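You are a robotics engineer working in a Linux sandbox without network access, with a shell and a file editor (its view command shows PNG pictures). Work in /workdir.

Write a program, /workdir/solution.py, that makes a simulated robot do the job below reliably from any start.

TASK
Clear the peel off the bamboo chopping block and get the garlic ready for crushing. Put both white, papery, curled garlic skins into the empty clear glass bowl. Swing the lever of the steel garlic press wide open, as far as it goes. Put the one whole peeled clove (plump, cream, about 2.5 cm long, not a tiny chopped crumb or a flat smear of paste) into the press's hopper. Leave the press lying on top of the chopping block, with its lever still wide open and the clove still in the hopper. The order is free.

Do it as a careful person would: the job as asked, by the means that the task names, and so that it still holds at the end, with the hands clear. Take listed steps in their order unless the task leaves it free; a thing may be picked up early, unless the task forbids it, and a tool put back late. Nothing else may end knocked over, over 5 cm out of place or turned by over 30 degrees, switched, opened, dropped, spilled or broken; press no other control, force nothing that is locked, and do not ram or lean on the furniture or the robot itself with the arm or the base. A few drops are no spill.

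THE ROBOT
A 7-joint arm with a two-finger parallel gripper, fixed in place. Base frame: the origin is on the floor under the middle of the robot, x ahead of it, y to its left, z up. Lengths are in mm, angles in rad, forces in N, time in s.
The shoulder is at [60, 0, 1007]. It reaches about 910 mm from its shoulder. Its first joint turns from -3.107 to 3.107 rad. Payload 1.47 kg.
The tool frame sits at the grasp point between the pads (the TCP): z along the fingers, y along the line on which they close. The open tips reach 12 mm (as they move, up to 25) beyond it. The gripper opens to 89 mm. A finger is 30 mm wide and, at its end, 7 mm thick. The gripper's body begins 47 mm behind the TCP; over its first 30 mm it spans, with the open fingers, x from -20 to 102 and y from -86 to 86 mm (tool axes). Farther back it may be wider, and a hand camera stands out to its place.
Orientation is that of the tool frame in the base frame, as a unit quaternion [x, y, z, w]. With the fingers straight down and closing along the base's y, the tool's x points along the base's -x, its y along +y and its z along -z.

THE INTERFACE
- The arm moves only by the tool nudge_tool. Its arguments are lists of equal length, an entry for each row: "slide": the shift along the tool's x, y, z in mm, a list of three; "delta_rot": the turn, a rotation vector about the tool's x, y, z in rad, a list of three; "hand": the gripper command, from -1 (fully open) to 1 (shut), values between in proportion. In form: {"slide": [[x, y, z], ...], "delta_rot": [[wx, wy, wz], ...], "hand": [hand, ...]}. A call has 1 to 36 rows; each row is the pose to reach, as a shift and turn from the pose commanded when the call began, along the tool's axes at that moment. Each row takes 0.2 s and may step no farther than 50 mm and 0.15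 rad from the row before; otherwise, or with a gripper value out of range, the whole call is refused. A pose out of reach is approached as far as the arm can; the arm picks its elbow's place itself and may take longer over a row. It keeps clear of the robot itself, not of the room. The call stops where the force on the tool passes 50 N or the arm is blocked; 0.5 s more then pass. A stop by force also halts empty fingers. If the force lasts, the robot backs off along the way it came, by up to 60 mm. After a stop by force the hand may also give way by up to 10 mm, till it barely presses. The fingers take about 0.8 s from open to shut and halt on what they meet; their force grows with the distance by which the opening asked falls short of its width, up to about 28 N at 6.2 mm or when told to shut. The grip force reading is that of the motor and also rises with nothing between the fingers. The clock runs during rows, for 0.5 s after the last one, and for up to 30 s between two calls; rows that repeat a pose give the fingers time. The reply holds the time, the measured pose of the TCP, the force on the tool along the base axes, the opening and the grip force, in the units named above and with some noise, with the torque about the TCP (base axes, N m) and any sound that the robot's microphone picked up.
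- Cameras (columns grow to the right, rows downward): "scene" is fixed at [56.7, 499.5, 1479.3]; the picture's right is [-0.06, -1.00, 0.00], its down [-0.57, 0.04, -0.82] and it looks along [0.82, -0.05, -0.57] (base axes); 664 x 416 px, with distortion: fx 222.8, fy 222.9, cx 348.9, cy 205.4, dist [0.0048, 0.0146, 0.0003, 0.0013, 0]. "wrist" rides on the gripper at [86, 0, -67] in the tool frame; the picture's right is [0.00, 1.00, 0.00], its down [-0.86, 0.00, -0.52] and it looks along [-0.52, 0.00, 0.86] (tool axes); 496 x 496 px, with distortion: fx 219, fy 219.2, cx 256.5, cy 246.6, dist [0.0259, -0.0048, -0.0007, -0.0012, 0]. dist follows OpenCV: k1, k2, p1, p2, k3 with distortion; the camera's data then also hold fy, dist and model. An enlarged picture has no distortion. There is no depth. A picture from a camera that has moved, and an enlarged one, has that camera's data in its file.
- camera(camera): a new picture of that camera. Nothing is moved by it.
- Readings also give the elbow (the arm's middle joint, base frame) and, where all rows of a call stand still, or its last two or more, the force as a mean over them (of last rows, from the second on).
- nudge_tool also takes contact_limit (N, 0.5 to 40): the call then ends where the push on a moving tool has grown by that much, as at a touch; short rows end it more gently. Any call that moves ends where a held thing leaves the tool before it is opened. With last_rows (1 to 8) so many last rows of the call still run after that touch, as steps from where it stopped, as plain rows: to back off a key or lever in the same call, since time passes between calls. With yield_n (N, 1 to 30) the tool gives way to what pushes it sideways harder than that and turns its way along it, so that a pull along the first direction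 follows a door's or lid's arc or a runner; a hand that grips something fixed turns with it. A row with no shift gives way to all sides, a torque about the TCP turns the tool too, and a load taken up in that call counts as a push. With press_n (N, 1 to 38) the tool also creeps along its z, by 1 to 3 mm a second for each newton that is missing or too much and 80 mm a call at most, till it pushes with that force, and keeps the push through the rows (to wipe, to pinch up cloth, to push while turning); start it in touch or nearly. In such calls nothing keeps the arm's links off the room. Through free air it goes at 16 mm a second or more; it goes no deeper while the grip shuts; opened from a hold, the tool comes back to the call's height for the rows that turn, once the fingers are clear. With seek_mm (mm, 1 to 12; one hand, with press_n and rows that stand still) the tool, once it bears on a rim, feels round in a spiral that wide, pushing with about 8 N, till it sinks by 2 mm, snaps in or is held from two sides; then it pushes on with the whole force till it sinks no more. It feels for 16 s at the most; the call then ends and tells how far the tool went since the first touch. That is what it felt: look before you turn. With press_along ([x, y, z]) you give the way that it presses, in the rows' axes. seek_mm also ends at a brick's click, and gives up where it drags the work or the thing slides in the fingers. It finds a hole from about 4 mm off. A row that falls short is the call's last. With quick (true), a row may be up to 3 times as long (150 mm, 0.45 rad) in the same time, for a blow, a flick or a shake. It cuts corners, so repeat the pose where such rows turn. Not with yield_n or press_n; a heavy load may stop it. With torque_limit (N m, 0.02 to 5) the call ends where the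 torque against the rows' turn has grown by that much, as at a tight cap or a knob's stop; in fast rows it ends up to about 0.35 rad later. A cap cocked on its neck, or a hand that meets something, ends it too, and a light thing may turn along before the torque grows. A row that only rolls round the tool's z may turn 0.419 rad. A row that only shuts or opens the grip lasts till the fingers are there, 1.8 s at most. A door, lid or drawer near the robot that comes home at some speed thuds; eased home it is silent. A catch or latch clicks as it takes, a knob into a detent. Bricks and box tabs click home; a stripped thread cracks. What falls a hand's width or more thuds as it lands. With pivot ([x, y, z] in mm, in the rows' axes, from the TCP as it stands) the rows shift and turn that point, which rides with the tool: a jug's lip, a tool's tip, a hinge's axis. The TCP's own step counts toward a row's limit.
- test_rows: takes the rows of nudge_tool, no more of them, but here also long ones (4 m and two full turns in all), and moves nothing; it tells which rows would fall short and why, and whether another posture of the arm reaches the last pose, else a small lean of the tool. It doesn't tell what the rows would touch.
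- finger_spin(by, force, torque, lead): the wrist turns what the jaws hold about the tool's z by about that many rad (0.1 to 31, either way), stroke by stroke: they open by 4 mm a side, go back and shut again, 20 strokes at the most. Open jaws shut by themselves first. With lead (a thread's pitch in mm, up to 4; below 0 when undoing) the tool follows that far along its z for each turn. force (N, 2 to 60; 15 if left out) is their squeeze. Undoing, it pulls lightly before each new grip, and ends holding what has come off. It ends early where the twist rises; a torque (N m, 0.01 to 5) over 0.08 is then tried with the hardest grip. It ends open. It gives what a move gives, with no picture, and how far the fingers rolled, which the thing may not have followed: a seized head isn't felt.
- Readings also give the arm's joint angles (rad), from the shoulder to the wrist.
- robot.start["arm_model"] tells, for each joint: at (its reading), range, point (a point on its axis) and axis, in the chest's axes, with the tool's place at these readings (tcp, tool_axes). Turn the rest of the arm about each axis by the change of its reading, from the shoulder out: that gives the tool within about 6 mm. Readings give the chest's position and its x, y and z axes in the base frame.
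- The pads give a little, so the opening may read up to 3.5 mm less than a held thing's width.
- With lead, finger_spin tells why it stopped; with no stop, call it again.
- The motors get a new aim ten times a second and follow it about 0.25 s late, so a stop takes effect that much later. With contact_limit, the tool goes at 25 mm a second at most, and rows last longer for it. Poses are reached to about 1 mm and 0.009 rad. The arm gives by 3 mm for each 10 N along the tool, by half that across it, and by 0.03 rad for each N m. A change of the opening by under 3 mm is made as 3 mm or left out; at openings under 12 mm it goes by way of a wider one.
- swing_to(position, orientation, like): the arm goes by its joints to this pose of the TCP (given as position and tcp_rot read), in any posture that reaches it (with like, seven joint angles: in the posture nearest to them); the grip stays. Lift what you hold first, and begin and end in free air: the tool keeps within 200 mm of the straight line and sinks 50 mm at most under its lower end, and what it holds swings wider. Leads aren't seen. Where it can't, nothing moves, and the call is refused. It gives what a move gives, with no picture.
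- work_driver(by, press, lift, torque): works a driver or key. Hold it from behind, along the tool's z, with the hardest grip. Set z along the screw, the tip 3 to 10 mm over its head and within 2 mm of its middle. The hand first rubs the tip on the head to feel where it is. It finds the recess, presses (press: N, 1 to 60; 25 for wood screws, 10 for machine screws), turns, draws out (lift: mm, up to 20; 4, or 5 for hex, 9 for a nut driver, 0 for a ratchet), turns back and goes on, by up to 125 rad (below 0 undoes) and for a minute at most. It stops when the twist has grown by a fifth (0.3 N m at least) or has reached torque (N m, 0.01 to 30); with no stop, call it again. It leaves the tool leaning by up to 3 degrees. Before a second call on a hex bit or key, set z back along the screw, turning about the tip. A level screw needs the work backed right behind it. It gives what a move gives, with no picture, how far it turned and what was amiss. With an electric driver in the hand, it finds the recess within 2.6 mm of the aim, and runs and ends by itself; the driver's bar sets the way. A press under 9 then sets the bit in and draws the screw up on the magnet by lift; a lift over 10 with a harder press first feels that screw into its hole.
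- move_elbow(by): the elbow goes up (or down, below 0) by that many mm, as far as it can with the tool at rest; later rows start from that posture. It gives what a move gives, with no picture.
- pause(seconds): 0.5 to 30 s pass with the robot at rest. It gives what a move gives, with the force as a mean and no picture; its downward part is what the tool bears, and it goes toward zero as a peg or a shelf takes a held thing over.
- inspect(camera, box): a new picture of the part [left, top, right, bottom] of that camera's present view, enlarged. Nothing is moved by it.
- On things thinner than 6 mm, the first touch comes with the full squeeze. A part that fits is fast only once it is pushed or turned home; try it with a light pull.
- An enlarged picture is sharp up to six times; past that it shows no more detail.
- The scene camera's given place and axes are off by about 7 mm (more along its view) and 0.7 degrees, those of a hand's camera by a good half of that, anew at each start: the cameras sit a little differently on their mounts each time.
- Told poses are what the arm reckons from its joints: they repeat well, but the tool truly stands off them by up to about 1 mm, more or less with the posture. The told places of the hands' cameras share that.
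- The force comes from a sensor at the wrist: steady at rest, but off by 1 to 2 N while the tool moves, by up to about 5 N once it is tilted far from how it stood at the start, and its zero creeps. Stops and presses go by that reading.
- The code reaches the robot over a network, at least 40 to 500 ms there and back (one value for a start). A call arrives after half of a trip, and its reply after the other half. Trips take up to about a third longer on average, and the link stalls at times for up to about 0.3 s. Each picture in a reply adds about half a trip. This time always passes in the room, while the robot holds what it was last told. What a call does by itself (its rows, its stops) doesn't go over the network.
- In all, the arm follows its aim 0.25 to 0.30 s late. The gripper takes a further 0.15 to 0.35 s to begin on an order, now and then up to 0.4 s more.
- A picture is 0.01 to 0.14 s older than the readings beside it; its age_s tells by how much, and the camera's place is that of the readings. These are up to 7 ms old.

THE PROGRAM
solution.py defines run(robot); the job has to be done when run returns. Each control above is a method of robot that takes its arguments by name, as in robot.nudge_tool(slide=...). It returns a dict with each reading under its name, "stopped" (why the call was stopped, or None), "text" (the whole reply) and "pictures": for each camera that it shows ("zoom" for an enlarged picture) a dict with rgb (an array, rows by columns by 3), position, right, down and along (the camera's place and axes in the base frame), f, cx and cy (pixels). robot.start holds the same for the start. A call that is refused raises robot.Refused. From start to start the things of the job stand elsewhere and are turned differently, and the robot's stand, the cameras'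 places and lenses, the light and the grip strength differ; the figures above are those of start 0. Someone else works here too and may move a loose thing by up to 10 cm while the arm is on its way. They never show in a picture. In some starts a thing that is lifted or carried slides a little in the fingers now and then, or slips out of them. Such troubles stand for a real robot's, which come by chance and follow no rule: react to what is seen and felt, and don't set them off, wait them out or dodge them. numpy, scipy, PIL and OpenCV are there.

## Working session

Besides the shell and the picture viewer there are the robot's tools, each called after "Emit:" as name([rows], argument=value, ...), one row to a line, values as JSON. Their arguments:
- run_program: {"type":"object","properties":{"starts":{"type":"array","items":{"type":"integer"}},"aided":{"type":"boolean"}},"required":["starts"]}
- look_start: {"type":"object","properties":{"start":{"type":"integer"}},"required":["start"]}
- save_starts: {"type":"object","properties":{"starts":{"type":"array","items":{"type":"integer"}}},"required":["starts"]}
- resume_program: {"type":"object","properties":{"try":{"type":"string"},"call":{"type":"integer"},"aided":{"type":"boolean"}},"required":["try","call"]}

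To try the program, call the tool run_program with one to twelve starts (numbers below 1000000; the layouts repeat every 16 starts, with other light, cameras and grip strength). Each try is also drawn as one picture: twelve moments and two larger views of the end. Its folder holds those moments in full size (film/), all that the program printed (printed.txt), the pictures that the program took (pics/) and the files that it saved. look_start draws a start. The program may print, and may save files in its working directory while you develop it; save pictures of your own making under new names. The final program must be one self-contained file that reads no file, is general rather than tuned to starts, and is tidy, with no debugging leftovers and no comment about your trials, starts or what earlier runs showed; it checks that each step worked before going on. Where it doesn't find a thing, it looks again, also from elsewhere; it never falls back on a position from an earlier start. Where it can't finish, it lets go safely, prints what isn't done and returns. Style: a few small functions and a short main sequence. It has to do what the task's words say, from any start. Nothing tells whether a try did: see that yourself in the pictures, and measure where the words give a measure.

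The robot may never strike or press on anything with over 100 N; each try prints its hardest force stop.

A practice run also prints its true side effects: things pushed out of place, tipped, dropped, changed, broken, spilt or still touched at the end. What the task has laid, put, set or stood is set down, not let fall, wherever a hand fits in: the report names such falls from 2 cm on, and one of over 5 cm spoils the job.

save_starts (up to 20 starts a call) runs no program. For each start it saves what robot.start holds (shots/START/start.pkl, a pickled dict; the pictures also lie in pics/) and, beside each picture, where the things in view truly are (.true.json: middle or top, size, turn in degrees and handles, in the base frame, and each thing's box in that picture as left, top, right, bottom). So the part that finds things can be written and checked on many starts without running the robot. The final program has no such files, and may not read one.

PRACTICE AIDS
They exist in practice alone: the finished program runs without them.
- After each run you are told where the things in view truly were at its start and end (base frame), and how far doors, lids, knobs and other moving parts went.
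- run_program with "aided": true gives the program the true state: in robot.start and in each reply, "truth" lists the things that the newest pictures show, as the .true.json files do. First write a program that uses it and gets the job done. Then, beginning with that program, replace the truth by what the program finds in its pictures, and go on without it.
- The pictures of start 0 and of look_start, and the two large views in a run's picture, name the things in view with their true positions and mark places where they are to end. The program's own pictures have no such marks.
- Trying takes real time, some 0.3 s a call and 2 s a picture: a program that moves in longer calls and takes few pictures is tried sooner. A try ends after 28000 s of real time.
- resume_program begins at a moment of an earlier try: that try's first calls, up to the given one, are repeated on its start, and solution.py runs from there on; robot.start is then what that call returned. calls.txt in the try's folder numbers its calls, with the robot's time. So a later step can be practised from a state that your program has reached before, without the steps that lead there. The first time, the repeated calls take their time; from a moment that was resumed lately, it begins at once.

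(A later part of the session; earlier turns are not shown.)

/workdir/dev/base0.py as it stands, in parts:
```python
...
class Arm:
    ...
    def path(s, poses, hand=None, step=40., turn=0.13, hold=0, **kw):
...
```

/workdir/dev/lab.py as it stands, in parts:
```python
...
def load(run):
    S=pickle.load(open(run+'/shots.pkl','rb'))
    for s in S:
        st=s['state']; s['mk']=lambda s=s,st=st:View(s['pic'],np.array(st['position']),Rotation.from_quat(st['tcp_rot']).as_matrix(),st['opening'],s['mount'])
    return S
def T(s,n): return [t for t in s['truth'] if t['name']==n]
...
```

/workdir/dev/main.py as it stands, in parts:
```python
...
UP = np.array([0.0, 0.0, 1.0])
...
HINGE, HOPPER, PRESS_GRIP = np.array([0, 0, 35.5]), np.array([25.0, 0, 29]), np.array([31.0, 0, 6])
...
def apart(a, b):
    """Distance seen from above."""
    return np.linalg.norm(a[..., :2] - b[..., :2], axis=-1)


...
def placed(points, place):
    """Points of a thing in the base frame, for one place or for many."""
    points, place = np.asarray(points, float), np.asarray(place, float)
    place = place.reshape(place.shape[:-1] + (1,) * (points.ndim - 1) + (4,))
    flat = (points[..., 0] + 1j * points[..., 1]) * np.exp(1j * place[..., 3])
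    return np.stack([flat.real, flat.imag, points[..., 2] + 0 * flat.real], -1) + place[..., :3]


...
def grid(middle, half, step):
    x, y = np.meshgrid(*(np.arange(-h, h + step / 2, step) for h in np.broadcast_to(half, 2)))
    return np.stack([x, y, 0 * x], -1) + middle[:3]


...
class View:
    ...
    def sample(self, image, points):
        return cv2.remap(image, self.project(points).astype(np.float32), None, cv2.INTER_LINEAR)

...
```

```bash
cd /workdir && sed -n 800,1140p dev/main.py
```

```text
        self.doubted = [] if found else [bit.place]
        expect(found, f"the {bit.kind} is no longer where it was")
        return found

    def obstacles(self, bit, kinds=("skin", "clove", "scrap")):
        """Points on the solid things and on the other bits of the given kinds."""
        others = [bit_outline(b) for b in self.bits if b is not bit and b.kind in kinds and b.score > 3]
        return np.concatenate(self.solids() + [placed(BLOCK[0][:, 0, :3], self.block)] + others)


# ---------------------------------------------------------------- picking up bits

def hand_clearance(pose, opening, points):
    """How far the points stay outside the hand."""
    ahead, across, down = ((points - pose[:3]) @ tool_axes(pose)).T
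    gaps = [np.abs(across) - opening / 2 - np.interp(-down, [0, 46, 60, 70], [7, 19, 38, 70]),
            ahead - np.interp(-down, [60, 70], [15, 102]), -ahead - np.interp(-down, [60, 90], [15, 55])]
    return np.min(np.max(gaps, 0)[down < -2], initial=99)


def best_grip(kitchen, bit, yaw):
    """A grip clear of the bit's neighbours; if it can be, across its middle, near the yaw and not yet tried."""
    tall, all_around, grips = kitchen.obstacles(bit, ("skin", "clove")), kitchen.obstacles(bit), []
    for twist in np.arange(-np.pi, np.pi, np.pi / 18):
        opening, turned = PINCH_OPEN + 15 * np.sin(twist) ** 2, kitchen.arm.easy_yaw(bit.place, bit.place[3] + twist)
        for along in opening * np.array(GRIP_OFFSETS[bit.kind]):
            pose = pose_at(bit.place[:3] + along * heading(turned), turned)
            clearance, leeway = (hand_clearance(pose, opening, points) for points in (tall, all_around))
            repeats = sum(apart(pose, g.pose) < 3 and abs(wrap(turned - g.pose[3], np.pi)) < 0.1 for g in kitchen.grips)
            cost = (12 * abs(wrap(twist, np.pi)) + 0.4 * abs(along) + abs(pose[3] - yaw) + 2 * repeats
                    - np.clip(leeway, 0, 5) - 4 * min(clearance, 0))
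            grips.append(SimpleNamespace(pose=pose, along=along, opening=opening, clearance=clearance, cost=cost))
    return min(grips, key=lambda grip: grip.cost)


def straddle(kitchen, bit, yaw):
    """Sets the finger tips on the ground on both sides of a bit."""
    arm, grip = kitchen.arm, best_grip(kitchen, bit, yaw)
    arm.travel(raised(grip.pose, 45), grip.opening)
    bit = kitchen.look_closer(bit)
    grip = best_grip(kitchen, bit, grip.pose[3])
    expect(grip.clearance > -4, f"there is no room for the fingers around the {bit.kind}")
    kitchen.grips.append(grip)
    arm.jaws = grip.opening
    arm.follow([raised(grip.pose, 45), raised(grip.pose, 30)], step=15)
    expect(arm.lower(grip.pose[:3], 12) < 5, f"the fingers landed on something beside the {bit.kind}")
    kitchen.bits = [other for other in kitchen.bits if other is not bit]


def best_stroke(kitchen, bit):
    """The start and the end of a raking stroke: from a free spot behind the bit, and if it can be, to a free one."""
    arm, points, strokes = kitchen.arm, kitchen.obstacles(bit), []
    for behind, side in product((30, 65), (0, -0.3, 0.3, -0.6, 0.6)):
        outward = arm.bearing(bit.place) + side
        start, end = (pose_at(bit.place[:3] + by * heading(outward), outward + np.pi / 2)
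                      for by in (behind, arm.spare_reach(bit.place[:3], -UP) - 15))
        margin = kitchen.inside_block(end[:3] - 20 * heading(outward)) - 20
        room = [hand_clearance(start, 0, points), hand_clearance(end, 70, points), margin]
        strokes.append((np.minimum(room, 5) @ (3, 1, 2), start, end))
    return max(strokes, key=lambda stroke: stroke[0])[1:]


def rake_closer(kitchen, bit):
    """Draws a bit in with the shut fingers, to where the hand can take it upright."""
    arm, (start, end) = kitchen.arm, best_stroke(kitchen, bit)
    start = raised(start, FINGER_THICKNESS * np.hypot(*arm.in_reach(start)[4:]))  # leaning, they stand on an edge
    arm.travel(raised(start, 45), 2)
    height = arm.lower(start[:3], 12) if kitchen.inside_block(start[:3]) > 0 else 2
    expect(height < 5, f"the fingers landed on something behind the {bit.kind}")
    arm.follow([raised(start, height), raised(end, height)], step=4, contact_limit=10)
    arm.shift(3 * heading(arm.bearing(end)))
    kitchen.bits = [other for other in kitchen.bits if other is not bit]
    kitchen.look_for_bits(arm.pose, 120)


def pick_up(kitchen, bit, yaw, lift, force):
    """Tells whether the bit is in the fingers; one too far out for an upright hand is only drawn closer."""
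    arm, bit = kitchen.arm, kitchen.find_again(bit)
    if bit.on_block and arm.spare_reach(bit.place[:3], -UP) < 5:
        rake_closer(kitchen, bit)
    else:
        straddle(kitchen, bit, yaw)
        arm.pinch(lift, force)
    return arm.holding


# ---------------------------------------------------------------- the bowl and the skins

def slide_bowl(kitchen, by):
    """Takes the bowl by the near side of its rim and slides it over the counter."""
    arm, outward = kitchen.arm, kitchen.arm.bearing(kitchen.bowl)
    rim = kitchen.bowl[:3] - (BOWL_RADIUS - 2) * heading(outward) + BOWL_HEIGHT * UP
    arm.travel(pose_at(rim + 30 * UP, outward + np.pi / 2), 30)
    expect(arm.shift(-46 * UP, step=10, contact_limit=3), "the fingers landed on the bowl")
    arm.set_jaws(0)
    start = arm.pose
    arm.shift(np.r_[by, 0], step=5, contact_limit=10)
    kitchen.bowl_shift += (arm.pose - start)[:2]
    arm.release()
    kitchen.find_bowl()


def make_room(kitchen, point):
    """Slides the bowl away from a point, unless a new look shows that it has been moved already."""
    before = kitchen.bowl
    kitchen.find_bowl()
    if apart(before, kitchen.bowl) < 10:
        slide_bowl(kitchen, (before[:2] - point[:2]) * 42 / apart(before, point))


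def return_bowl(kitchen):
    """Slides the bowl back if it was slid aside; tells whether it stood in its place already."""
    if np.linalg.norm(kitchen.bowl_shift) < 10:
        return True
    kitchen.find_bowl()
    slide_bowl(kitchen, -kitchen.bowl_shift)
    return False


def lay_in_bowl(kitchen):
    arm = kitchen.arm
    for _ in range(4):
        height, yaw = max(kitchen.bowl[2] + BOWL_HEIGHT + 10, kitchen.block[2] + 30), arm.easy_yaw(kitchen.bowl)
        spot = kitchen.bowl[:3] + BOWL_FLOOR * UP + (13 if kitchen.skins_in_bowl else -13) * heading(yaw)
        arm.carry(np.r_[arm.pose[:2], height], step=10)
        arm.carry(np.r_[spot[:2], height], yaw, step=25)
        if not kitchen.still_there(BOWL, kitchen.bowl, BOWL_HEIGHT * UP):
            kitchen.track_bowl()
        elif arm.lower(spot, 25) < 22:
            arm.shift(UP)
            return arm.release()
    raise Setback("the skin did not get down to the bowl's floor")


def clear_skins(kitchen):
    """Takes one more step with the skins; tells whether both were in the bowl already."""
    arm = kitchen.arm
    kitchen.count_skins_in_bowl()
    skins = kitchen.known("skin") if kitchen.skins_in_bowl == 2 else kitchen.search("skin")
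    if not skins:
        return True
    skin = min(skins[:2], key=lambda bit: best_grip(kitchen, bit, arm.easy_yaw(bit.place)).cost)
    if not skin.on_block and apart(skin.place, kitchen.bowl) < BOWL_RADIUS + 32:
        make_room(kitchen, skin.place)
    elif pick_up(kitchen, skin, arm.easy_yaw(skin.place), lift=-2, force=8):
        lay_in_bowl(kitchen)
    return False


# ---------------------------------------------------------------- the press

def lever_grip(places, angle):
    """The finger tips and the way of the fingers that hold the lever at an angle."""
    ahead = heading(places[..., 3])
    tips = placed(HINGE, places) + LEVER_GRIP * (np.cos(angle + 0.035) * ahead + np.sin(angle + 0.035) * UP)
    return tips, np.sin(angle - LEVER_SLANT) * ahead - np.cos(angle - LEVER_SLANT) * UP


def room_to_open(kitchen, clove, places):
    """By how much each need of opening and loading the press is met at these places."""
    arm = kitchen.arm
    hinge, end, overhang, behind, beyond = (placed([s, 0, 0], places) for s in (0, PRESS_LENGTH, -140, -200, 300))
    crosswise = np.abs(wrap(places[..., 3] - arm.bearing(places) - np.pi / 2, np.pi))
    return np.array([kitchen.inside_block(hinge) - 40, kitchen.inside_block(end) - 40,
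                     off_line(clove, hinge, end) - 55, off_line(clove, hinge, overhang) - 110,
                     off_line(kitchen.bowl, behind, beyond) - BOWL_RADIUS - 40, 150 * (np.pi / 4 - crosswise),
                     arm.spare_reach(*lever_grip(places, 0)) - 8, arm.spare_reach(*lever_grip(places, WIDE_OPEN)) - 8])


def room_to_roll(kitchen, clove, places):
    """The same for rolling it upright, with the hand lying low between it and the robot."""
    hinge, end, tips, palm = (placed([s, kitchen.lie.side * y, 0], places)
                              for s, y in ((0, -15), (PRESS_LENGTH, -15), (ROLL_GRIP, 0), (ROLL_GRIP, 140)))
    far, near = (apart(point, kitchen.arm.shoulder) for point in (tips, palm))
    return np.array([kitchen.inside_block(hinge) - 50, kitchen.inside_block(end) - 50, kitchen.inside_block(palm),
                     off_line(clove, hinge, end) - 65, off_line(clove, tips, palm) - 65,
                     off_line(kitchen.bowl, tips, palm) - BOWL_RADIUS - 110, far - near - 90, far - 490, 600 - far])


def best_place(kitchen, room):
    spots = placed(grid(np.zeros(3), BLOCK_HALF - 35, 10).reshape(-1, 3), kitchen.block)
    places = np.concatenate([np.c_[spots, np.full(len(spots), turn)] for turn in np.arange(0, 2 * np.pi, 0.087)])
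    end = placed([PRESS_LENGTH, 0, 0], places)
    scraps = [off_line(bit.place, places, end) - bit.size[0] / 2 - 22 for bit in kitchen.bits]
    crowding = np.exp(-room(places) / 12).sum(0) + np.exp(-np.min(scraps, 0, initial=99) / 12)
    return places[crowding.argmin()]


def move_press(kitchen, goal):
    """Carries the press and lays it level; an open one is held from the side away from its lever."""
    arm, press, lie = kitchen.arm, kitchen.press, kitchen.lie
    turn, level_grip = wrap(goal[3] - press[3]), shut_lie(lie.side, 0).grip
    yaw = arm.easy_yaw((press + goal) / 2, press[3] + np.pi + turn / 2, np.pi if lie.shut else 2 * np.pi) - turn / 2
    grip = np.r_[placed(lie.grip, press), yaw, -lie.pitch * heading(press[3])[:2]]
    if hand_clearance(grip, 52, placed(BOWL[0][:, 0, :3], kitchen.bowl)) < -8:
        return make_room(kitchen, grip)
    arm.travel(backed(grip, 70), 52)
    kitchen.expect_press(lie.grip + 23 * UP)
    arm.follow([backed(grip, 45)], step=15)
    if not arm.follow([grip], step=10, contact_limit=5):
        expect(arm.pose[2] < grip[2] + 14, "the fingers landed on the press")
        arm.shift(3 * UP)
        level_grip = level_grip + (arm.pose[2] - grip[2]) * UP
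    arm.set_jaws(0)
    expect(29 < arm.state["opening"] < 40, "the press is not between the fingers")
    height = max(kitchen.bowl[2] + BOWL_HEIGHT + 20, goal[2] + 25) + level_grip[2]
    target = placed(level_grip, goal)
    arm.carry(np.r_[grip[:2], height], step=15)
    arm.carry(np.r_[target[:2], height], yaw + turn, turn=0.08)
    arm.lower(target, 10, touch=4)
    kitchen.press = goal
    arm.release()


def roll_upright(kitchen):
    """Takes a press on its side by the lever, and rolls it about its lower edge to past its balance."""
    arm, press, side = kitchen.arm, kitchen.press, kitchen.lie.side
    yaw, lean = arm.easy_yaw(press, press[3], np.pi), heading(press[3] - side * np.pi / 2)[:2]
    tips = [ROLL_GRIP, -40 * side, 8]
    arc = [np.r_[placed(Rotation.from_euler("x", -side * angle).apply(tips), press), yaw, angle * lean]
           for angle in np.linspace(0, np.radians(70), 15)]
    arm.travel(raised(arc[0], 70), 22)
    kitchen.expect_press((ROLL_GRIP, -40 * side, 20))
    expect(arm.follow(arc[:1], step=10, contact_limit=4), "the fingers landed on the press")
    arm.set_jaws(0)
    expect(arm.holding, "the lever is not between the fingers")
    arm.follow(arc[1:])
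    arm.set_jaws(22)
    arm.shift(-40 * arm.axes[:, 2], step=4)
    arm.follow([raised(arc[0], 130)])


def swing_lever(kitchen):
    arm, press = kitchen.arm, kitchen.press
    yaw = arm.easy_yaw(press, press[3])
    arc = [pose_at(lever_grip(press, angle)[0], yaw, angle - LEVER_SLANT)
           for angle in np.linspace(kitchen.lever, WIDE_OPEN + 0.017, 29)]
    arm.travel(backed(arc[0], 75), 45)
    if kitchen.lie.shut:
        kitchen.expect_press((LEVER_GRIP, 0, 40))
    if arm.follow(arc[:1], step=8, contact_limit=5):
        arm.set_jaws(0)
        if 15 < arm.state["opening"] < 25:
            arm.follow(arc[1:])
    arm.set_jaws(45)
    arm.shift(-75 * arm.axes[:, 2])


def load_clove(kitchen, clove):
    """Brings the clove in from the handle's side, away from the raised lever, and lets it go on the hopper's rim."""
    arm = kitchen.arm
    if not pick_up(kitchen, clove, arm.easy_yaw(kitchen.press, kitchen.press[3] + np.pi), lift=2, force=6):
        return
    height = kitchen.block[2] + HOPPER[2] + 10
    arm.carry(np.r_[arm.pose[:2], height], step=10)
    along, across, _ = relative(arm.pose[:3], kitchen.press)
    arm.carry(placed([max(along, 45), across, HOPPER[2] + 10], kitchen.press), step=15)
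    for _ in range(3):
        yaw = arm.easy_yaw(kitchen.press, kitchen.press[3] + np.pi)
        arm.carry(placed([45, np.copysign(50, across), HOPPER[2] + 10], kitchen.press), yaw, step=15)
        press = kitchen.press
        if kitchen.still_there(OPEN_PRESS, press, HOPPER):
            rim = HOPPER + (1 - kitchen.grips[-1].along, 0, 0)
            arm.carry(placed(rim + (8, 0, 10), press), step=10, contact_limit=4)
            arm.carry(placed(rim + 8 * UP, press), step=10, contact_limit=4)
            arm.lower(placed(rim, press), 6)
            arm.shift(1.5 * UP)
            arm.release()
            kitchen.note_mishap()
            return arm.shift(15 * heading(press[3]) + 40 * UP, step=15)
        kitchen.find_press()
        arm.travel(pose_at(placed([45, np.copysign(50, across), HOPPER[2] + 10], kitchen.press), yaw))
    raise Setback("the press does not stay in sight")


def press_on_block(kitchen):
    ends = [[-5, 0, 0], [PRESS_LENGTH, 0, 0]]
    return (kitchen.press is not None and kitchen.press[2] > kitchen.counter
            and kitchen.inside_block(placed(ends, kitchen.press)).min() > 10)


def lever_open(kitchen):
    return kitchen.lever is not None and kitchen.lever > WIDE_OPEN - 0.1


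def ready_press(kitchen):
    """Takes one more step with the press; tells whether it lay open and loaded on the block already."""
    kitchen.find_press()
    if press_on_block(kitchen) and lever_open(kitchen) and kitchen.loaded:
        return True
    clove = None if kitchen.loaded else kitchen.search("clove")[0]
    room = partial(room_to_roll if kitchen.lie.side else room_to_open, kitchen, clove.place if clove else kitchen.bowl)
    goal = best_place(kitchen, room)
    if not press_on_block(kitchen):
        move_press(kitchen, goal)
    elif lever_open(kitchen) and (best_grip(kitchen, clove, np.pi).clearance > 0 or apart(goal, kitchen.press) < 10):
        load_clove(kitchen, clove)
    elif lever_open(kitchen) or room(kitchen.press).min() < min(room(goal).min(), 0) - 15:
        move_press(kitchen, goal)
    elif kitchen.lie.side:
        roll_upright(kitchen)
    else:
        swing_lever(kitchen)
    return False


# ---------------------------------------------------------------- the job

def achieve(kitchen, step):
    """Repeats a step until a new look shows its goal met; tells whether it came to that."""
    for _ in range(TRIES):
        try:
            if step(kitchen):
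                return True
        except (Setback, kitchen.arm.robot.Refused, *UNREADABLE) as setback:
            print(f"Setback: {setback}.")
            kitchen.note_mishap()
            kitchen.arm.let_go()
            if isinstance(setback, Missing):
                break
    return False


def report(kitchen):
    goals = {"both skins in the bowl": kitchen.skins_in_bowl == 2, "the press on the block": press_on_block(kitchen),
             "the lever wide open": lever_open(kitchen), "the clove in the hopper": kitchen.loaded}
    missing = [goal for goal, met in goals.items() if not met]
    print("Not done: " + ", ".join(missing) + "." if missing else "Done: " + ", ".join(goals) + ".")


def run(robot):
    arm = Arm(robot)
    try:
        kitchen = Kitchen(arm)
    except (Setback, robot.Refused, *UNREADABLE) as setback:
        print(f"Nothing is done: {setback}.")
        return arm.let_go()
    unfinished = [step for step in (clear_skins, ready_press) if not achieve(kitchen, step)]
    for step in unfinished + [return_bowl]:
        achieve(kitchen, step)
    report(kitchen)
```

```bash
cd /workdir && ls runs/054_start2008 runs/054_start2008/pics | head -100; cat dev/lab.py; cat build.sh; cat tmp/f6.py; cat dev/strip.py
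```

```text
runs/054_start2008:
calls.txt
film
film.png
log.txt
pics
printed.txt
shots.pkl
solution.py

runs/054_start2008/pics:
000_scene.json
000_scene.png
000_wrist.json
000_wrist.png
004_wrist.json
004_wrist.png
007_wrist.json
007_wrist.png
011_wrist.json
011_wrist.png
015_wrist.json
015_wrist.png
019_zoom.json
019_zoom.png
022_zoom.json
022_zoom.png
026_zoom.json
026_zoom.png
029_zoom.json
029_zoom.png
033_zoom.json
033_zoom.png
046_zoom.json
046_zoom.png
050_zoom.json
050_zoom.png
053_zoom.json
053_zoom.png
080_zoom.json
080_zoom.png
081_zoom.json
081_zoom.png
084_zoom.json
084_zoom.png
097_zoom.json
097_zoom.png
100_zoom.json
100_zoom.png
101_zoom.json
101_zoom.png
105_zoom.json
105_zoom.png
117_zoom.json
117_zoom.png
121_zoom.json
121_zoom.png
122_zoom.json
122_zoom.png
125_zoom.json
125_zoom.png
129_zoom.json
129_zoom.png
145_zoom.json
145_zoom.png
154_zoom.json
154_zoom.png
155_zoom.json
155_zoom.png
159_zoom.json
159_zoom.png
162_zoom.json
162_zoom.png
175_zoom.json
175_zoom.png
184_zoom.json
184_zoom.png
185_zoom.json
185_zoom.png
189_zoom.json
189_zoom.png
192_zoom.json
192_zoom.png
207_zoom.json
207_zoom.png
211_zoom.json
211_zoom.png
221_zoom.json
221_zoom.png
222_zoom.json
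222_zoom.png
225_zoom.json
225_zoom.png
229_zoom.json
229_zoom.png
232_zoom.json
232_zoom.png
235_zoom.json
235_zoom.png
239_zoom.json
import sys,glob,pickle
exec(open('/workdir/dev/main.py').read())
np.set_printoptions(precision=2,suppress=True,linewidth=190)
def load(run):
    S=pickle.load(open(run+'/shots.pkl','rb'))
    for s in S:
        st=s['state']; s['mk']=lambda s=s,st=st:View(s['pic'],np.array(st['position']),Rotation.from_quat(st['tcp_rot']).as_matrix(),st['opening'],s['mount'])
    return S
def T(s,n): return [t for t in s['truth'] if t['name']==n]
def true_press(s):
    l,t=T(s,'garlic press lever'),T(s,'garlic press')
    if l and t: return np.r_[l[0]['pivot'][:2],l[0]['pivot'][2]-36,np.radians(t[0]['yaw'])],l[0]['now']
    return None,None
def bgr(v,k=1): return cv2.resize(v.rgb[...,::-1],None,fx=k,fy=k,interpolation=cv2.INTER_CUBIC).copy()
def draw(im,v,strokes,place,col=(0,0,255),k=1):
    for a,b in ((v.project(placed(strokes,place))+0.5)*k-0.5)[strokes[:,0,3]>0]: cv2.line(im,tuple((a*16).astype(int)),tuple((b*16).astype(int)),col,1,cv2.LINE_AA,4)
def montage(ims,cols,name='tmp/m.png',size=None):
    ims=[cv2.resize(i,(size,size),interpolation=cv2.INTER_AREA) if size else i for i in ims]
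    while len(ims)%cols: ims.append(np.zeros_like(ims[0]))
    cv2.imwrite(name,np.vstack([np.hstack(ims[i:i+cols]) for i in range(0,len(ims),cols)]))
def heat(x,top): return cv2.applyColorMap(np.clip(x/top*255,0,255).astype(np.uint8),cv2.COLORMAP_TURBO)
def true_lie(s):
    t,l=T(s,'garlic press')[0],T(s,'garlic press lever')[0]; h=np.radians(t['yaw']); piv=np.array(l['pivot'])
    side=0 if t['tilt']<45 else int(-np.sign(l['axis'][2]))
    pitch=0.042 if side else np.radians(t['tilt'])*np.sign(piv[2]-l['handles'][0][2]+0.1)
    turn=Rotation.from_euler("xy", [side * np.pi / 2, pitch]).as_matrix()
    place=np.r_[piv-placed(turn@HINGE,[0,0,0,h]),h]; place[2]=s['kitchen']['counter'] if t['foot_top_z'][0]<905 else s['kitchen']['block'][2]
    return side,pitch,place
#!/bin/sh
cd /workdir; cat dev/main.py dev/debug.py $1 > solution.py; python3 -c "exec(open('solution.py').read())"

_clear = clear_skins
def clear_skins(kitchen):
    arm = kitchen.arm
    if not hasattr(kitchen, 'inj'):
        kitchen.inj = 1
        rng = np.random.default_rng(int(arm.state['time_s'] * 10))
        slide_bowl(kitchen, 90 * heading(arm.bearing(kitchen.bowl) + rng.uniform(-0.1, 0.1))[:2]); kitchen.bowl_shift[:] = 0
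        clove = kitchen.search('clove')[0]
        p = clove.place[:3] + 100 * heading(arm.bearing(clove.place) + rng.uniform(0, 0.4))
        assert pick_up(kitchen, clove, arm.easy_yaw(p), 2, 6)
        arm.carry(np.r_[arm.pose[:2], kitchen.block[2] + 25], step=10)
        arm.carry(p + 25 * UP, arm.easy_yaw(p) + rng.uniform(-1.2, 1.2))
        arm.lower(p, 12); arm.shift(UP); arm.release(); arm.shift(30 * UP)
        print('   injected at', p.round(), 'spare', round(arm.spare_reach(p, -UP)), 'bowl', kitchen.bowl.round(), round(arm.spare_reach(kitchen.bowl[:3], -UP)))
        kitchen.bits.append(clove)
    return _clear(kitchen)
import cv2,numpy as np,glob,sys
g=sorted(glob.glob('runs/%s/pics/*zoom.png'%sys.argv[1]))[int(sys.argv[2]):int(sys.argv[3])]
ims=[]
for f in g:
    i=cv2.resize(cv2.imread(f),(195,195),interpolation=cv2.INTER_AREA); cv2.putText(i,f[-12:-9],(5,20),0,0.6,(0,0,255),2); ims.append(i)
while len(ims)%8: ims.append(ims[0]*0)
cv2.imwrite('tmp/m.png',np.vstack([np.hstack(ims[i:i+8]) for i in range(0,len(ims),8)]))
```

```bash
cd /workdir && grep -h "bit clove" runs/*/log.txt | awk '{print}' | python3 -c "
import sys,re
import numpy as np
rows=[]
for l in sys.stdin:
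    m=re.match(r'\s*bit clove \[(.*?)\] \[(.*?)\] sc (\S+) mf (\S+)\s+(\S+) \[(.*?)\] (\S+)',l)
    if not m: continue
    pos=np.array(m[1].split(),float); looks=np.array(m[2].split(),float)
    if len(looks)!=5: continue
    rows.append((m[5],looks,float(m[3]),float(m[4]),pos,np.array(m[6].split(),float)))
print(len(rows))
t=[r for r in rows if r[0]=='clove' and np.hypot(*r[5])<10]
f=[r for r in rows if not(r[0]=='clove' and np.hypot(*r[5])<10)]
L=np.array([np.r_[r[1],r[2],r[3]] for r in t])
np.set_printoptions(precision=2,suppress=True,linewidth=200)
print(len(t)); print(np.percentile(L,[0,1,5,25,50,75,95,99,100],axis=0))
for r in f: print(r)
"

```

```text
1682
1671
[[20.64 11.6  -0.14 -0.07  0.02  4.7   0.  ]
 [21.6  15.12 -0.04 -0.07  0.02  8.    0.  ]
 [25.04 17.64  0.03 -0.06  0.02  8.9   0.1 ]
 [25.78 18.44  0.1  -0.05  0.03 10.9   0.3 ]
 [26.28 18.97  0.15 -0.05  0.03 13.3   0.5 ]
 [26.72 19.51  0.2  -0.04  0.03 15.4   0.8 ]
 [27.48 20.05  0.27 -0.04  0.04 19.25  1.9 ]
 [28.2  20.47  0.32 -0.03  0.05 20.63  4.03]
 [32.46 22.15  0.39 -0.02  0.05 22.5  10.9 ]]
('paste', array([24.8 , 16.41,  0.07, -0.1 ,  0.  ]), 7.3, 9.3, array([383.,  58., 923.]), array([11.3, -4.8]))
('arlic', array([32.68, 18.75,  0.06, -0.04,  0.04]), 6.0, 5.1, array([399.,  10., 923.]), array([ 20.7, -33.2]))
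('arlic', array([29.02, 15.7 , -0.1 , -0.07,  0.01]), 5.8, 6.4, array([533., 201., 923.]), array([5.1, 7.6]))
('arlic', array([28.9 , 14.23, -0.17, -0.04,  0.02]), 4.7, 7.7, array([533., 196., 923.]), array([5. , 3.2]))
('arlic', array([25.04, 14.95,  0.02, -0.03,  0.04]), 3.8, 4.5, array([398., 211., 923.]), array([-4.2, -7.3]))
('arlic', array([18.53, 13.74,  0.05, -0.07,  0.02]), 9.5, 10.8, array([415., 334., 924.]), array([-1.1,  0.6]))
('arlic', array([18.97, 14.05,  0.04, -0.07,  0.01]), 8.7, 10.2, array([567., 335., 924.]), array([1.4, 1.8]))
('arlic', array([19.27, 14.2 , -0.03, -0.07,  0.  ]), 6.9, 10.8, array([568., 335., 923.]), array([2.6, 1.6]))
('arlic', array([18.5 , 13.94,  0.02, -0.06,  0.01]), 8.8, 10.3, array([568., 333., 923.]), array([1.9, 0.1]))
('arlic', array([19.1 , 14.44, -0.11, -0.06,  0.01]), 6.5, 10.5, array([568., 334., 923.]), array([1.8, 1.1]))
('arlic', array([18.66, 14.01, -0.09, -0.06,  0.01]), 8.8, 10.7, array([568., 333., 923.]), array([1.6, 0.3]))
```

```bash
cd /workdir && cat > tmp/q1.py <<'EOF'
import sys,re,glob
import numpy as np
np.set_printoptions(precision=2,suppress=True,linewidth=200)
for f in sorted(glob.glob('runs/*/log.txt')):
    for l in open(f):
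        m=re.match(r'\s*bit clove \[(.*?)\] \[(.*?)\] sc (\S+) mf (\S+)\s+(\S+) \[(.*?)\] (\S+)',l)
        if not m: continue
        looks=np.array(m[2].split(),float)
        if len(looks)!=5: continue
        true=m[5]=='clove' and np.hypot(*np.array(m[6].split(),float))<10
        if (true and (float(m[4])>3.5 or looks[0]*looks[1]<380)) or not true: print(f[5:-8], 'TRUE ' if true else 'FALSE', l.strip(), round(looks[0]*looks[1]))
EOF
python3 tmp/q1.py; echo; grep -h -A3 "straddle" runs/*/log.txt | grep -c pinch
cat > tmp/q2.py <<'EOF'
import glob,re
import numpy as np
out=[]
for f in sorted(glob.glob('runs/0[3-5]*/log.txt')):
    step=None
    for l in open(f):
        m=re.match(r'\[\d+s #\d+\] (\w+)',l)
        if m and m[1] in('load_clove','lay_in_bowl','move_press','swing_lever'): step=m[1]
        m=re.match(r'\s*pinch (\S+) (\S+) (\S+)',l)
        if m and step=='load_clove': out.append((float(m[2]),float(m[1]),float(m[3]),f))
out.sort()
print(len(out)); print(*out[:12],sep='\n'); print(*out[-6:],sep='\n')
EOF
python3 tmp/q2.py
```

```text
025_start1005 TRUE  bit clove [518. 274. 923.] [27.78 18.39 -0.02 -0.03  0.05] sc 12.8 mf 3.9 clove [0.1 0.1] 0 511
025_start1006 FALSE bit clove [383.  58. 923.] [24.8  16.41  0.07 -0.1   0.  ] sc 7.3 mf 9.3 paste [11.3 -4.8] -23 407
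025_start1006 FALSE bit clove [399.  10. 923.] [32.68 18.75  0.06 -0.04  0.04] sc 6.0 mf 5.1 arlic [ 20.7 -33.2] -5 613
025_start1006 TRUE  bit clove [391.  80. 923.] [30.88 22.15  0.17 -0.07  0.02] sc 11.9 mf 6.1 clove [-0.2  3.8] -29 684
035_start2015 TRUE  bit clove [519. 274. 923.] [28.62 18.82 -0.   -0.02  0.05] sc 17.2 mf 4.8 clove [ 1.  -0.3] -1 539
036_start2029 TRUE  bit clove [518. 275. 924.] [28.3  18.74  0.   -0.03  0.05] sc 19.5 mf 3.7 clove [-0.1  0.6] 1 530
037_start2024 TRUE  bit clove [641. 132. 923.] [27.79 14.47  0.07 -0.06  0.03] sc 7.0 mf 4.2 clove [1.9 1.9] -4 402
037_start2024 TRUE  bit clove [640. 131. 923.] [28.31 14.66  0.19 -0.06  0.03] sc 9.3 mf 3.9 clove [2.1 1.5] -3 415
037_start2024 TRUE  bit clove [640. 131. 923.] [28.63 15.13  0.03 -0.06  0.03] sc 8.2 mf 3.8 clove [2.1 1.5] -4 433
037_start2024 TRUE  bit clove [640. 131. 923.] [27.99 14.45  0.11 -0.06  0.03] sc 8.8 mf 4.1 clove [2.1 1.5] -2 404
037_start2024 TRUE  bit clove [640. 131. 923.] [28.25 14.33  0.11 -0.06  0.03] sc 8.9 mf 4.5 clove [2.  1.5] -4 405
037_start2024 TRUE  bit clove [640. 132. 923.] [28.07 14.75  0.12 -0.06  0.03] sc 8.2 mf 3.8 clove [1.8 1.8] -3 414
037_start2024 FALSE bit clove [533. 201. 923.] [29.02 15.7  -0.1  -0.07  0.01] sc 5.8 mf 6.4 arlic [5.1 7.6] -32 456
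037_start2024 TRUE  bit clove [640. 131. 923.] [28.61 14.54  0.18 -0.06  0.03] sc 9.0 mf 4.2 clove [2.  1.4] -3 416
037_start2024 TRUE  bit clove [640. 131. 923.] [28.   14.55  0.04 -0.06  0.03] sc 7.3 mf 4.4 clove [2.2 1.4] -4 407
037_start2024 TRUE  bit clove [640. 132. 923.] [27.95 14.41  0.11 -0.06  0.03] sc 9.0 mf 4.2 clove [2.  1.6] -4 403
037_start2024 FALSE bit clove [533. 196. 923.] [28.9  14.23 -0.17 -0.04  0.02] sc 4.7 mf 7.7 arlic [5.  3.2] -28 411
037_start2024 TRUE  bit clove [640. 132. 923.] [27.45 14.28  0.14 -0.06  0.03] sc 9.2 mf 4.1 clove [2.  1.7] -4 392
037_start2029 TRUE  bit clove [518. 276. 923.] [28.59 19.06  0.05 -0.03  0.05] sc 20.5 mf 3.8 clove [-0.5  1.5] 2 545
037_start2029 TRUE  bit clove [362. 368. 923.] [26.25 18.12  0.01 -0.02  0.05] sc 18.7 mf 4.0 clove [-0.5  1. ] 3 476
038_start2020 TRUE  bit clove [369. 179. 925.] [32.46 20.41 -0.   -0.05  0.03] sc 15.7 mf 5.5 clove [-2.8 -1.1] 41 663
038_start2033 FALSE bit clove [398. 211. 923.] [25.04 14.95  0.02 -0.03  0.04] sc 3.8 mf 4.5 arlic [-4.2 -7.3] -16 374
039_start2029 FALSE bit clove [415. 334. 924.] [18.53 13.74  0.05 -0.07  0.02] sc 9.5 mf 10.8 arlic [-1.1  0.6] 11 255
039_start2031 TRUE  bit clove [467. 155. 924.] [25.05 11.6   0.21 -0.07  0.02] sc 4.7 mf 10.9 clove [1.2 1.1] -10 291
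039_start2031 TRUE  bit clove [467. 155. 924.] [26.43 12.22  0.05 -0.06  0.03] sc 6.4 mf 9.0 clove [0.5 1.3] -10 323
039_start2031 TRUE  bit clove [467. 155. 924.] [26.53 12.32  0.07 -0.07  0.02] sc 5.0 mf 9.1 clove [0.6 1.4] -11 327
039_start2031 TRUE  bit clove [467. 155. 924.] [25.91 12.06  0.12 -0.06  0.03] sc 6.2 mf 9.2 clove [1.  1.4] -10 312
040_start2045 TRUE  bit clove [526. 377. 923.] [22.41 14.5   0.14 -0.05  0.04] sc 8.3 mf 4.3 clove [0.8 4.5] 19 325
051_start2008 FALSE bit clove [567. 335. 924.] [18.97 14.05  0.04 -0.07  0.01] sc 8.7 mf 10.2 arlic [1.4 1.8] 10 267
051_start2024 TRUE  bit clove [667. 280. 922.] [20.64 14.4   0.17 -0.04  0.03] sc 9.1 mf 5.6 clove [0. 6.] -49 297
054_start2008 FALSE bit clove [568. 335. 923.] [19.27 14.2  -0.03 -0.07  0.  ] sc 6.9 mf 10.8 arlic [2.6 1.6] 12 274
054_start2008 FALSE bit clove [568. 333. 923.] [18.5  13.94  0.02 -0.06  0.01] sc 8.8 mf 10.3 arlic [1.9 0.1] 6 258
054_start2008 FALSE bit clove [568. 334. 923.] [19.1  14.44 -0.11 -0.06  0.01] sc 6.5 mf 10.5 arlic [1.8 1.1] 13 276
054_start2008 FALSE bit clove [568. 333. 923.] [18.66 14.01 -0.09 -0.06  0.01] sc 8.8 mf 10.7 arlic [1.6 0.3] 7 261
054_start2012 TRUE  bit clove [713. 210. 922.] [27.5  18.49 -0.14 -0.02  0.05] sc 18.8 mf 5.9 clove [ 1.6 -0.5] 5 508

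52
81
(10.4, 7.4, 7.8, 'runs/054_start2008/log.txt')
(14.7, 10.5, 12.5, 'runs/039_start2024/log.txt')
(16.7, 13.6, 11.8, 'runs/033_start26/log.txt')
(16.8, 13.6, 6.5, 'runs/037_start2020/log.txt')
(17.1, 13.6, 7.7, 'runs/034_start2008/log.txt')
(17.1, 13.6, 8.9, 'runs/037_start2020/log.txt')
(17.1, 13.6, 8.9, 'runs/040_start2046/log.txt')
(17.1, 13.6, 9.0, 'runs/036_start2032/log.txt')
(17.1, 13.6, 9.2, 'runs/034_start2000/log.txt')
(17.1, 13.6, 9.2, 'runs/035_start2020/log.txt')
(17.1, 13.6, 9.3, 'runs/036_start2025/log.txt')
(17.1, 13.6, 9.3, 'runs/042_start2042/log.txt')
(17.3, 13.6, 12.2, 'runs/040_start2039/log.txt')
(17.3, 13.6, 12.4, 'runs/034_start2001/log.txt')
(17.6, 13.6, 9.0, 'runs/035_start2013/log.txt')
(18.3, 13.6, 10.3, 'runs/038_start2020/log.txt')
(18.5, 13.1, 13.6, 'runs/040_start2045/log.txt')
(25.3, 21.9, 6.9, 'runs/038_start2024/log.txt')
```

```bash
cd /workdir && python3 dev/strip.py 054_start2008 32 70
```

```text
(no output)
```

View /workdir/tmp/m.png

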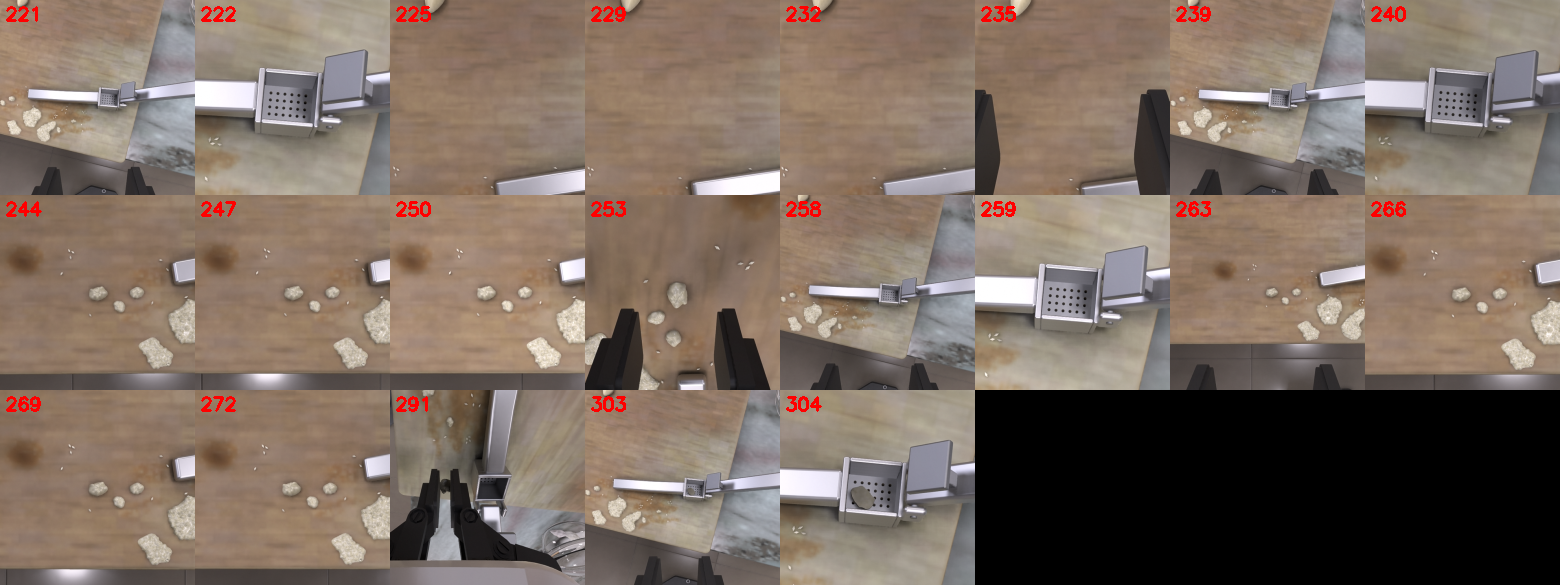

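```bash
cd /workdir && cat > tmp/q3.py <<'EOF'
import sys,re,glob
import numpy as np
rows={}
for f in sorted(glob.glob('runs/0[3-5]*/log.txt')):
    for l in open(f):
        m=re.match(r'\s*bit (\w+) \[(.*?)\] \[(.*?)\] sc (\S+) mf (\S+)\s+(\S+) \[(.*?)\] (\S+)',l)
        if not m: continue
        looks=np.array(m[3].split(),float)
        if len(looks)!=5: continue
        true=m[6]==m[1] and np.hypot(*np.array(m[7].split(),float))<10
        rows.setdefault((m[1],true,float(m[2].split()[2])>900),[]).append((float(m[5])/float(m[4]),f[5:-8],l.strip()))
for k,v in rows.items():
    v.sort()
    print(k,len(v),np.percentile([r[0] for r in v],[0,5,50,90,95,99,100]).round(2), np.mean([r[0]<0.7 for r in v]))
    if not k[1]:
        for r in v[:8]: print('    ',round(r[0],2),r[1],r[2])
EOF
python3 tmp/q3.py; sed -n 1,200p dev/debug.py
```

```text
('clove', np.True_, True) 896 [0.   0.01 0.04 0.12 0.23 0.47 2.32] 0.9955357142857143
('skin', np.True_, True) 1118 [0.01 0.03 0.13 0.33 0.41 0.68 1.03] 0.9919499105545617
('skin', np.True_, False) 164 [0.04 0.09 0.21 0.63 0.89 1.31 1.45] 0.9146341463414634
('skin', False, False) 4 [0.6  0.63 0.87 0.97 0.98 1.   1.  ] 0.25
     0.6 037_start2020 bit skin [285.  69. 881.] [40.07 15.85 -0.16 -0.26 -0.14] sc 11.9 mf 7.1 paste [-37.4   5.5] 84
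     0.84 052_start2024 bit skin [900. 388. 879.] [35.94 10.22 -0.02 -0.25 -0.13] sc 10.9 mf 9.2  skin [92.9 95.9] 82
     0.89 037_start2020 bit skin [284. 217. 881.] [28.54 15.58 -0.37 -0.25 -0.13] sc 9.4 mf 8.4 arlic [-69.6  53.3] -1
     1.0 039_start2022 bit skin [ 715. -212.  880.] [35.06 14.6  -0.24 -0.25 -0.1 ] sc 5.8 mf 5.8  skin [  83.7 -112.1] -26
('clove', False, True) 9 [1.1  1.12 1.18 1.62 1.63 1.64 1.64] 0.0
     1.1 037_start2024 bit clove [533. 201. 923.] [29.02 15.7  -0.1  -0.07  0.01] sc 5.8 mf 6.4 arlic [5.1 7.6] -32
     1.14 039_start2029 bit clove [415. 334. 924.] [18.53 13.74  0.05 -0.07  0.02] sc 9.5 mf 10.8 arlic [-1.1  0.6] 11
     1.17 054_start2008 bit clove [568. 333. 923.] [18.5  13.94  0.02 -0.06  0.01] sc 8.8 mf 10.3 arlic [1.9 0.1] 6
     1.17 051_start2008 bit clove [567. 335. 924.] [18.97 14.05  0.04 -0.07  0.01] sc 8.7 mf 10.2 arlic [1.4 1.8] 10
     1.18 038_start2033 bit clove [398. 211. 923.] [25.04 14.95  0.02 -0.03  0.04] sc 3.8 mf 4.5 arlic [-4.2 -7.3] -16
     1.22 054_start2008 bit clove [568. 333. 923.] [18.66 14.01 -0.09 -0.06  0.01] sc 8.8 mf 10.7 arlic [1.6 0.3] 7
     1.57 054_start2008 bit clove [568. 335. 923.] [19.27 14.2  -0.03 -0.07  0.  ] sc 6.9 mf 10.8 arlic [2.6 1.6] 12
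     1.62 054_start2008 bit clove [568. 334. 923.] [19.1  14.44 -0.11 -0.06  0.01] sc 6.5 mf 10.5 arlic [1.8 1.1] 13
('skin', np.False_, True) 30 [0.53 0.54 1.59 2.06 2.25 2.28 2.29] 0.3
     0.53 037_start2033 bit skin [595.  98. 923.] [30.66 11.66  0.3  -0.22 -0.1 ] sc 10.7 mf 5.7  skin [-7.6  7. ] 16
     0.53 037_start2033 bit skin [595.  98. 923.] [30.48 11.56  0.24 -0.22 -0.1 ] sc 10.5 mf 5.6  skin [-7.6  7.1] 16
     0.56 037_start2033 bit skin [595.  98. 923.] [30.11 11.43  0.24 -0.22 -0.1 ] sc 10.6 mf 5.9  skin [-7.8  7.1] 16
     0.56 037_start2033 bit skin [595.  98. 923.] [29.65 11.42  0.21 -0.22 -0.1 ] sc 10.5 mf 5.9  skin [-7.6  7.1] 16
     0.58 037_start2033 bit skin [595.  98. 923.] [29.39 11.49  0.22 -0.22 -0.1 ] sc 10.2 mf 5.9  skin [-7.6  6.8] 15
     0.59 037_start2033 bit skin [595.  98. 923.] [29.21 11.54  0.17 -0.21 -0.1 ] sc 9.9 mf 5.8  skin [-7.9  7.1] 16
     0.61 037_start2033 bit skin [595.  98. 923.] [28.79 11.4   0.18 -0.21 -0.1 ] sc 9.9 mf 6.0  skin [-7.6  6.6] 16
     0.62 037_start2033 bit skin [595.  98. 923.] [29.21 11.44  0.22 -0.21 -0.1 ] sc 9.7 mf 6.0  skin [-7.8  7.1] 16


# ======== development wrapper (not part of the final program) ========
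import pickle, sys, traceback, contextlib, time
SHOTS=[]; LAST={}
_run=run
class Spy:
    def __init__(s,r): s.r=r; s.start=r.start; s.Refused=r.Refused; s.truth=r.start.get('truth',[]); s.t=0; s.n=0; s.low=(9999,0); s.q=np.zeros(7); s.sw=[]
    def __getattr__(s,n):
        def call(**k):
            t0=s.t
            try: r=getattr(s.r,n)(**k)
            except s.Refused as e: print('      REFUSED',n,str(e)[:150]); raise
            if n in('camera','inspect'):
                s.pic=list(r['pictures'].values())[0]; s.truth=r.get('truth',[])
                for nm in ('glass scraps bowl','garlic press','peeled garlic clove','garlic skin'):
                    c=sorted(tuple(t['centre']) for t in s.truth if t['name']==nm)
                    for p in c:
                        if nm in LAST and min(np.linalg.norm(np.subtract(p,q)) for q in LAST[nm])>5: print(f'      ~{nm} now {p}',[(t['yaw'],t['tilt']) for t in s.truth if t['name']==nm and tuple(t['centre'])==p])
                    if c: LAST[nm]=(c+LAST.get(nm,[]))[:2] if nm=='garlic skin' and len(c)<2 else c
            else:
                s.t=r.get('time_s',s.t)
                if r['stopped'] and 'as much as' not in r['stopped']: print('      STOP',r['stopped'][11:60],np.round(r['position']),r['opening'],r['gripper_force'])
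            s.n+=1
            if 'elbow' in r: s.low=min(s.low,(r['elbow'][2],r['elbow'][0])); s.q=np.maximum(s.q,np.abs(r['joint angles']))
            if n=='swing_to': s.sw.append(r['time_s']-t0)
            return r
        return call
def _wrap(owner,name,after):
    f=getattr(owner,name) if owner else globals()[name]
    def g(*a,**k):
        r=f(*a,**k)
        try: after(r,*a,**k)
        except Exception: traceback.print_exc(file=sys.stdout)
        return r
    setattr(owner,name,g) if owner else globals().__setitem__(name,g)
def _enter(name):
    f=globals()[name]
    def g(*a,**k):
        print(f'[{SPY.t:.0f}s #{getattr(SPY,"n",0)}] {name}',*[np.round(x,2) for x in a[1:2] if isinstance(x,np.ndarray)]); return f(*a,**k)
    globals()[name]=g
def _T(n): return [t for t in SPY.truth if t['name']==n]
def _view(v,arm,point=None,half=None):
    if half==180: SPY.nf=len(FITS)
    names=[f.name for f in traceback.extract_stack()[:-2] if f.name not in('g','look_down','look_for_bits')]
    SHOTS.append(dict(tag=names[-1],stack=names[-3:],pic=SPY.pic,truth=SPY.truth,point=point,half=half,mount=arm.mount,t=SPY.t,kitchen={k:x for k,x in getattr(KIT,'__dict__',{}).items() if k in('block','counter','wood','bowl','press','lever')},state={k:x for k,x in arm.state.items() if k not in('truth','pictures')}))
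def _perr(p):
    l,t=_T('garlic press lever'),_T('garlic press')
    if not(l and t): return ''
    tp=np.r_[l[0]['pivot'][:2],p[2],np.radians(t[0]['yaw'])]
    return f"err {relative(placed(HOPPER,p),tp)[:2].__sub__([25,0]).round(1)} {np.degrees(wrap(p[3]-tp[3])):.1f}deg true lever {l[0]['now']} tilt {t[0]['tilt']}"
def _berr(p): return ' '.join(str((p[:2]-t['centre'][:2]).round(1)) for t in _T('glass scraps bowl'))
def _settle(r,views,model,place): FITS.append(r)
FITS=[]; KIT=None
def _block(r,k):
    global KIT; KIT=k
    print('block',k.block.round(2),'score',round(FITS[-1].score,2),'mount',k.arm.mount.round(3),[t['top'] for s in SHOTS for t in s['truth'] if t['name']=='chopping block top'][:1])
def _note(r,k,view,spot,half):
    for b in k.bits:
        if b.kind!='scrap' and not hasattr(b,'told'):
            b.told=1; ts=[t for t in SPY.truth if 'centre' in t and 'garlic' in t['name'] and 'press' not in t['name']]
            t=min(ts,key=lambda t:apart(b.place,np.array(t['centre']))) if ts else None
            print('   bit',b.kind,b.place[:3].round(),b.looks.round(2),f'sc {b.score:.1f} mf {b.misfit:.1f}',*([t['name'][-5:],(b.place[:2]-t['centre'][:2]).round(1),round(np.degrees(wrap(b.place[3]-np.radians(t.get('yaw',0)),np.pi)))] if t else []))
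_wrap(Arm,'view',_view); _wrap(None,'settle',_settle); _wrap(Kitchen,'see_block',_block); _wrap(Kitchen,'note_bits',_note)
_wrap(Kitchen,'find_bowl',lambda r,k:print('   bowl',k.bowl[:3].round(),round(FITS[-1].score,2),_berr(k.bowl)))
_wrap(Kitchen,'count_skins_in_bowl',lambda r,k:print('   in bowl',k.skins_in_bowl,'true',sum(apart(np.array(t['centre']),k.bowl)<60 for t in _T('garlic skin'))))
_wrap(Kitchen,'read_press',lambda r,k,v,f:print('   press',k.press.round(2),round(f.score,2),round(max([x.score for x in FITS[SPY.nf:] if x.model is not f.model or apart(x.place,f.place)>10]+[0]),2),'lie',k.lie.side,k.lie.pitch,'lever',round(np.degrees(k.lever)),'loaded',k.loaded,_perr(k.press)))
_wrap(Kitchen,'still_there',lambda r,k,m,p,*a:print('   there?',r,round(FITS[-1].score,2),(FITS[-1].place-p).round(2),_berr(FITS[-1].place) if m is BOWL else _perr(FITS[-1].place)))
_wrap(Arm,'lower',lambda r,a,*x,**k:print('   lower',round(r,1),a.pose[:3].round(1),'lean',round(np.degrees(np.hypot(*a.pose[4:])),1),'q7',a.state['joint angles'][6],'open',a.state['opening'],a.state['gripper_force']))
_wrap(Arm,'pinch',lambda r,a,*l:print('   pinch',round(a.jaws,1),a.state['opening'],a.state['gripper_force'],'z',a.pose[2].round(1)))
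_wrap(Arm,'follow',lambda r,a,poses,*x,**k:r or a.state['stopped'] or print('      SHORT',(a.pose-a.in_reach(poses[-1])).round(2),a.pose.round(2),np.round(a.state['joint angles'],2)))
for n in('slide_bowl','straddle','rake_closer','lay_in_bowl','move_press','roll_upright','swing_lever','load_clove'): _enter(n)
def run(robot):
    global SPY; SPY=Spy(robot)
    if 'wrist' not in robot.start.get('pictures',{}): SPY.start=dict(robot.start if 'position' in robot.start else robot.pause(seconds=0.5),pictures=robot.camera(camera='wrist')['pictures'],arm_model={'point':[[60.,0,0]]})
    np.set_printoptions(suppress=True,linewidth=200)
    with open('log.txt','w') as f, contextlib.redirect_stdout(f):
        try: _run(SPY)
        except Exception: traceback.print_exc(file=f)
        print(f'end {SPY.t:.0f}s, {len(SHOTS)} pictures, elbow {SPY.low} q {SPY.q.round(1)} swings {len(SPY.sw)} {np.sum(SPY.sw):.0f}s')
    pickle.dump(SHOTS,open('shots.pkl','wb'))
    print(''.join(dict.fromkeys(l for l in open('log.txt') if l.startswith(('Setback','Done','Not','end','Trace')))))
```

```bash
cd /workdir && cat > tmp/q4.py <<'EOF'
exec(open('/workdir/dev/lab.py').read())
import os
out=[]
for run in sorted(glob.glob('runs/0[3-5]*')):
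    if not os.path.exists(run+'/shots.pkl') or run<'runs/036': continue
    try: S=load(run)
    except Exception as e: continue
    for s in S:
        if s['tag']=='read_press':
            k=s['kitchen']; v=s['mk']()
            inside = placed(grid(HOPPER - 14 * UP, (13, 11), 0.5), k['press'])
            fr=np.mean(v.sample(v.tones, inside)[..., 1] - k['wood'][1] > -0.16)
            cl=T(s,'peeled garlic clove')
            true=bool(cl) and apart(np.array(cl[0]['centre']),placed(HOPPER,k['press']))<15
            out.append((true,round(fr,2),run[5:], bool(cl)))
for t in (True,False):
    v=sorted(o[1:] for o in out if o[0]==t); print(t,len(v),v[:8] if t else v[-12:], np.percentile([x[0] for x in v],[0,5,50,95,100]))
EOF
python3 tmp/q4.py; grep -h "bit skin" runs/0[3-5]*/log.txt | awk '$0 ~ /mf (9|10)/' | head -0; python3 - <<'EOF'
import re,glob
import numpy as np
seen=set()
for f in sorted(glob.glob('/workdir/runs/0[3-5]*/log.txt')):
    for l in open(f):
        m=re.match(r'\s*bit skin \[(.*?)\] \[(.*?)\] sc (\S+) mf (\S+)\s+(\S+) \[(.*?)\] (\S+)',l)
        if m and float(m[1].split()[2])>900 and not(m[5]=='skin' and np.hypot(*np.array(m[6].split(),float))<10) and f not in seen:
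            seen.add(f); print(f[14:-8],l.strip())
EOF
```

```text
True 39 [(np.float64(0.3), '038_start2024', True), (np.float64(0.34), '040_start2037', True), (np.float64(0.38), '036_start2028', True), (np.float64(0.4), '038_start2033', True), (np.float64(0.41), '038_start2020', True), (np.float64(0.42), '040_start2045', True), (np.float64(0.42), '042_start2042', True), (np.float64(0.43), '039_start2024', True)] [0.3  0.38 0.48 0.53 0.54]
False 84 [(np.float64(0.05), '040_start2035', True), (np.float64(0.05), '040_start2036', True), (np.float64(0.05), '040_start2037', False), (np.float64(0.05), '040_start2043', True), (np.float64(0.05), '040_start2046', True), (np.float64(0.06), '036_start2031', True), (np.float64(0.06), '039_start2031', True), (np.float64(0.06), '039_start2031', True), (np.float64(0.06), '040_start2039', True), (np.float64(0.07), '039_start2022', True), (np.float64(0.07), '039_start2022', True), (np.float64(0.27), '054_start2008', True)] [0.01 0.02 0.04 0.06 0.27]
037_start2033 bit skin [595.  98. 923.] [29.39 11.49  0.22 -0.22 -0.1 ] sc 10.2 mf 5.9  skin [-7.6  6.8] 15
038_start2024 bit skin [765.  49. 922.] [23.52 11.13 -0.17 -0.23 -0.13] sc 5.3 mf 10.7  skin [-5.4 11. ] 19
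039_start2031 bit skin [577.  50. 924.] [25.2   9.94  0.13 -0.21 -0.1 ] sc 4.3 mf 9.7  skin [-9.3 10.9] 12
```

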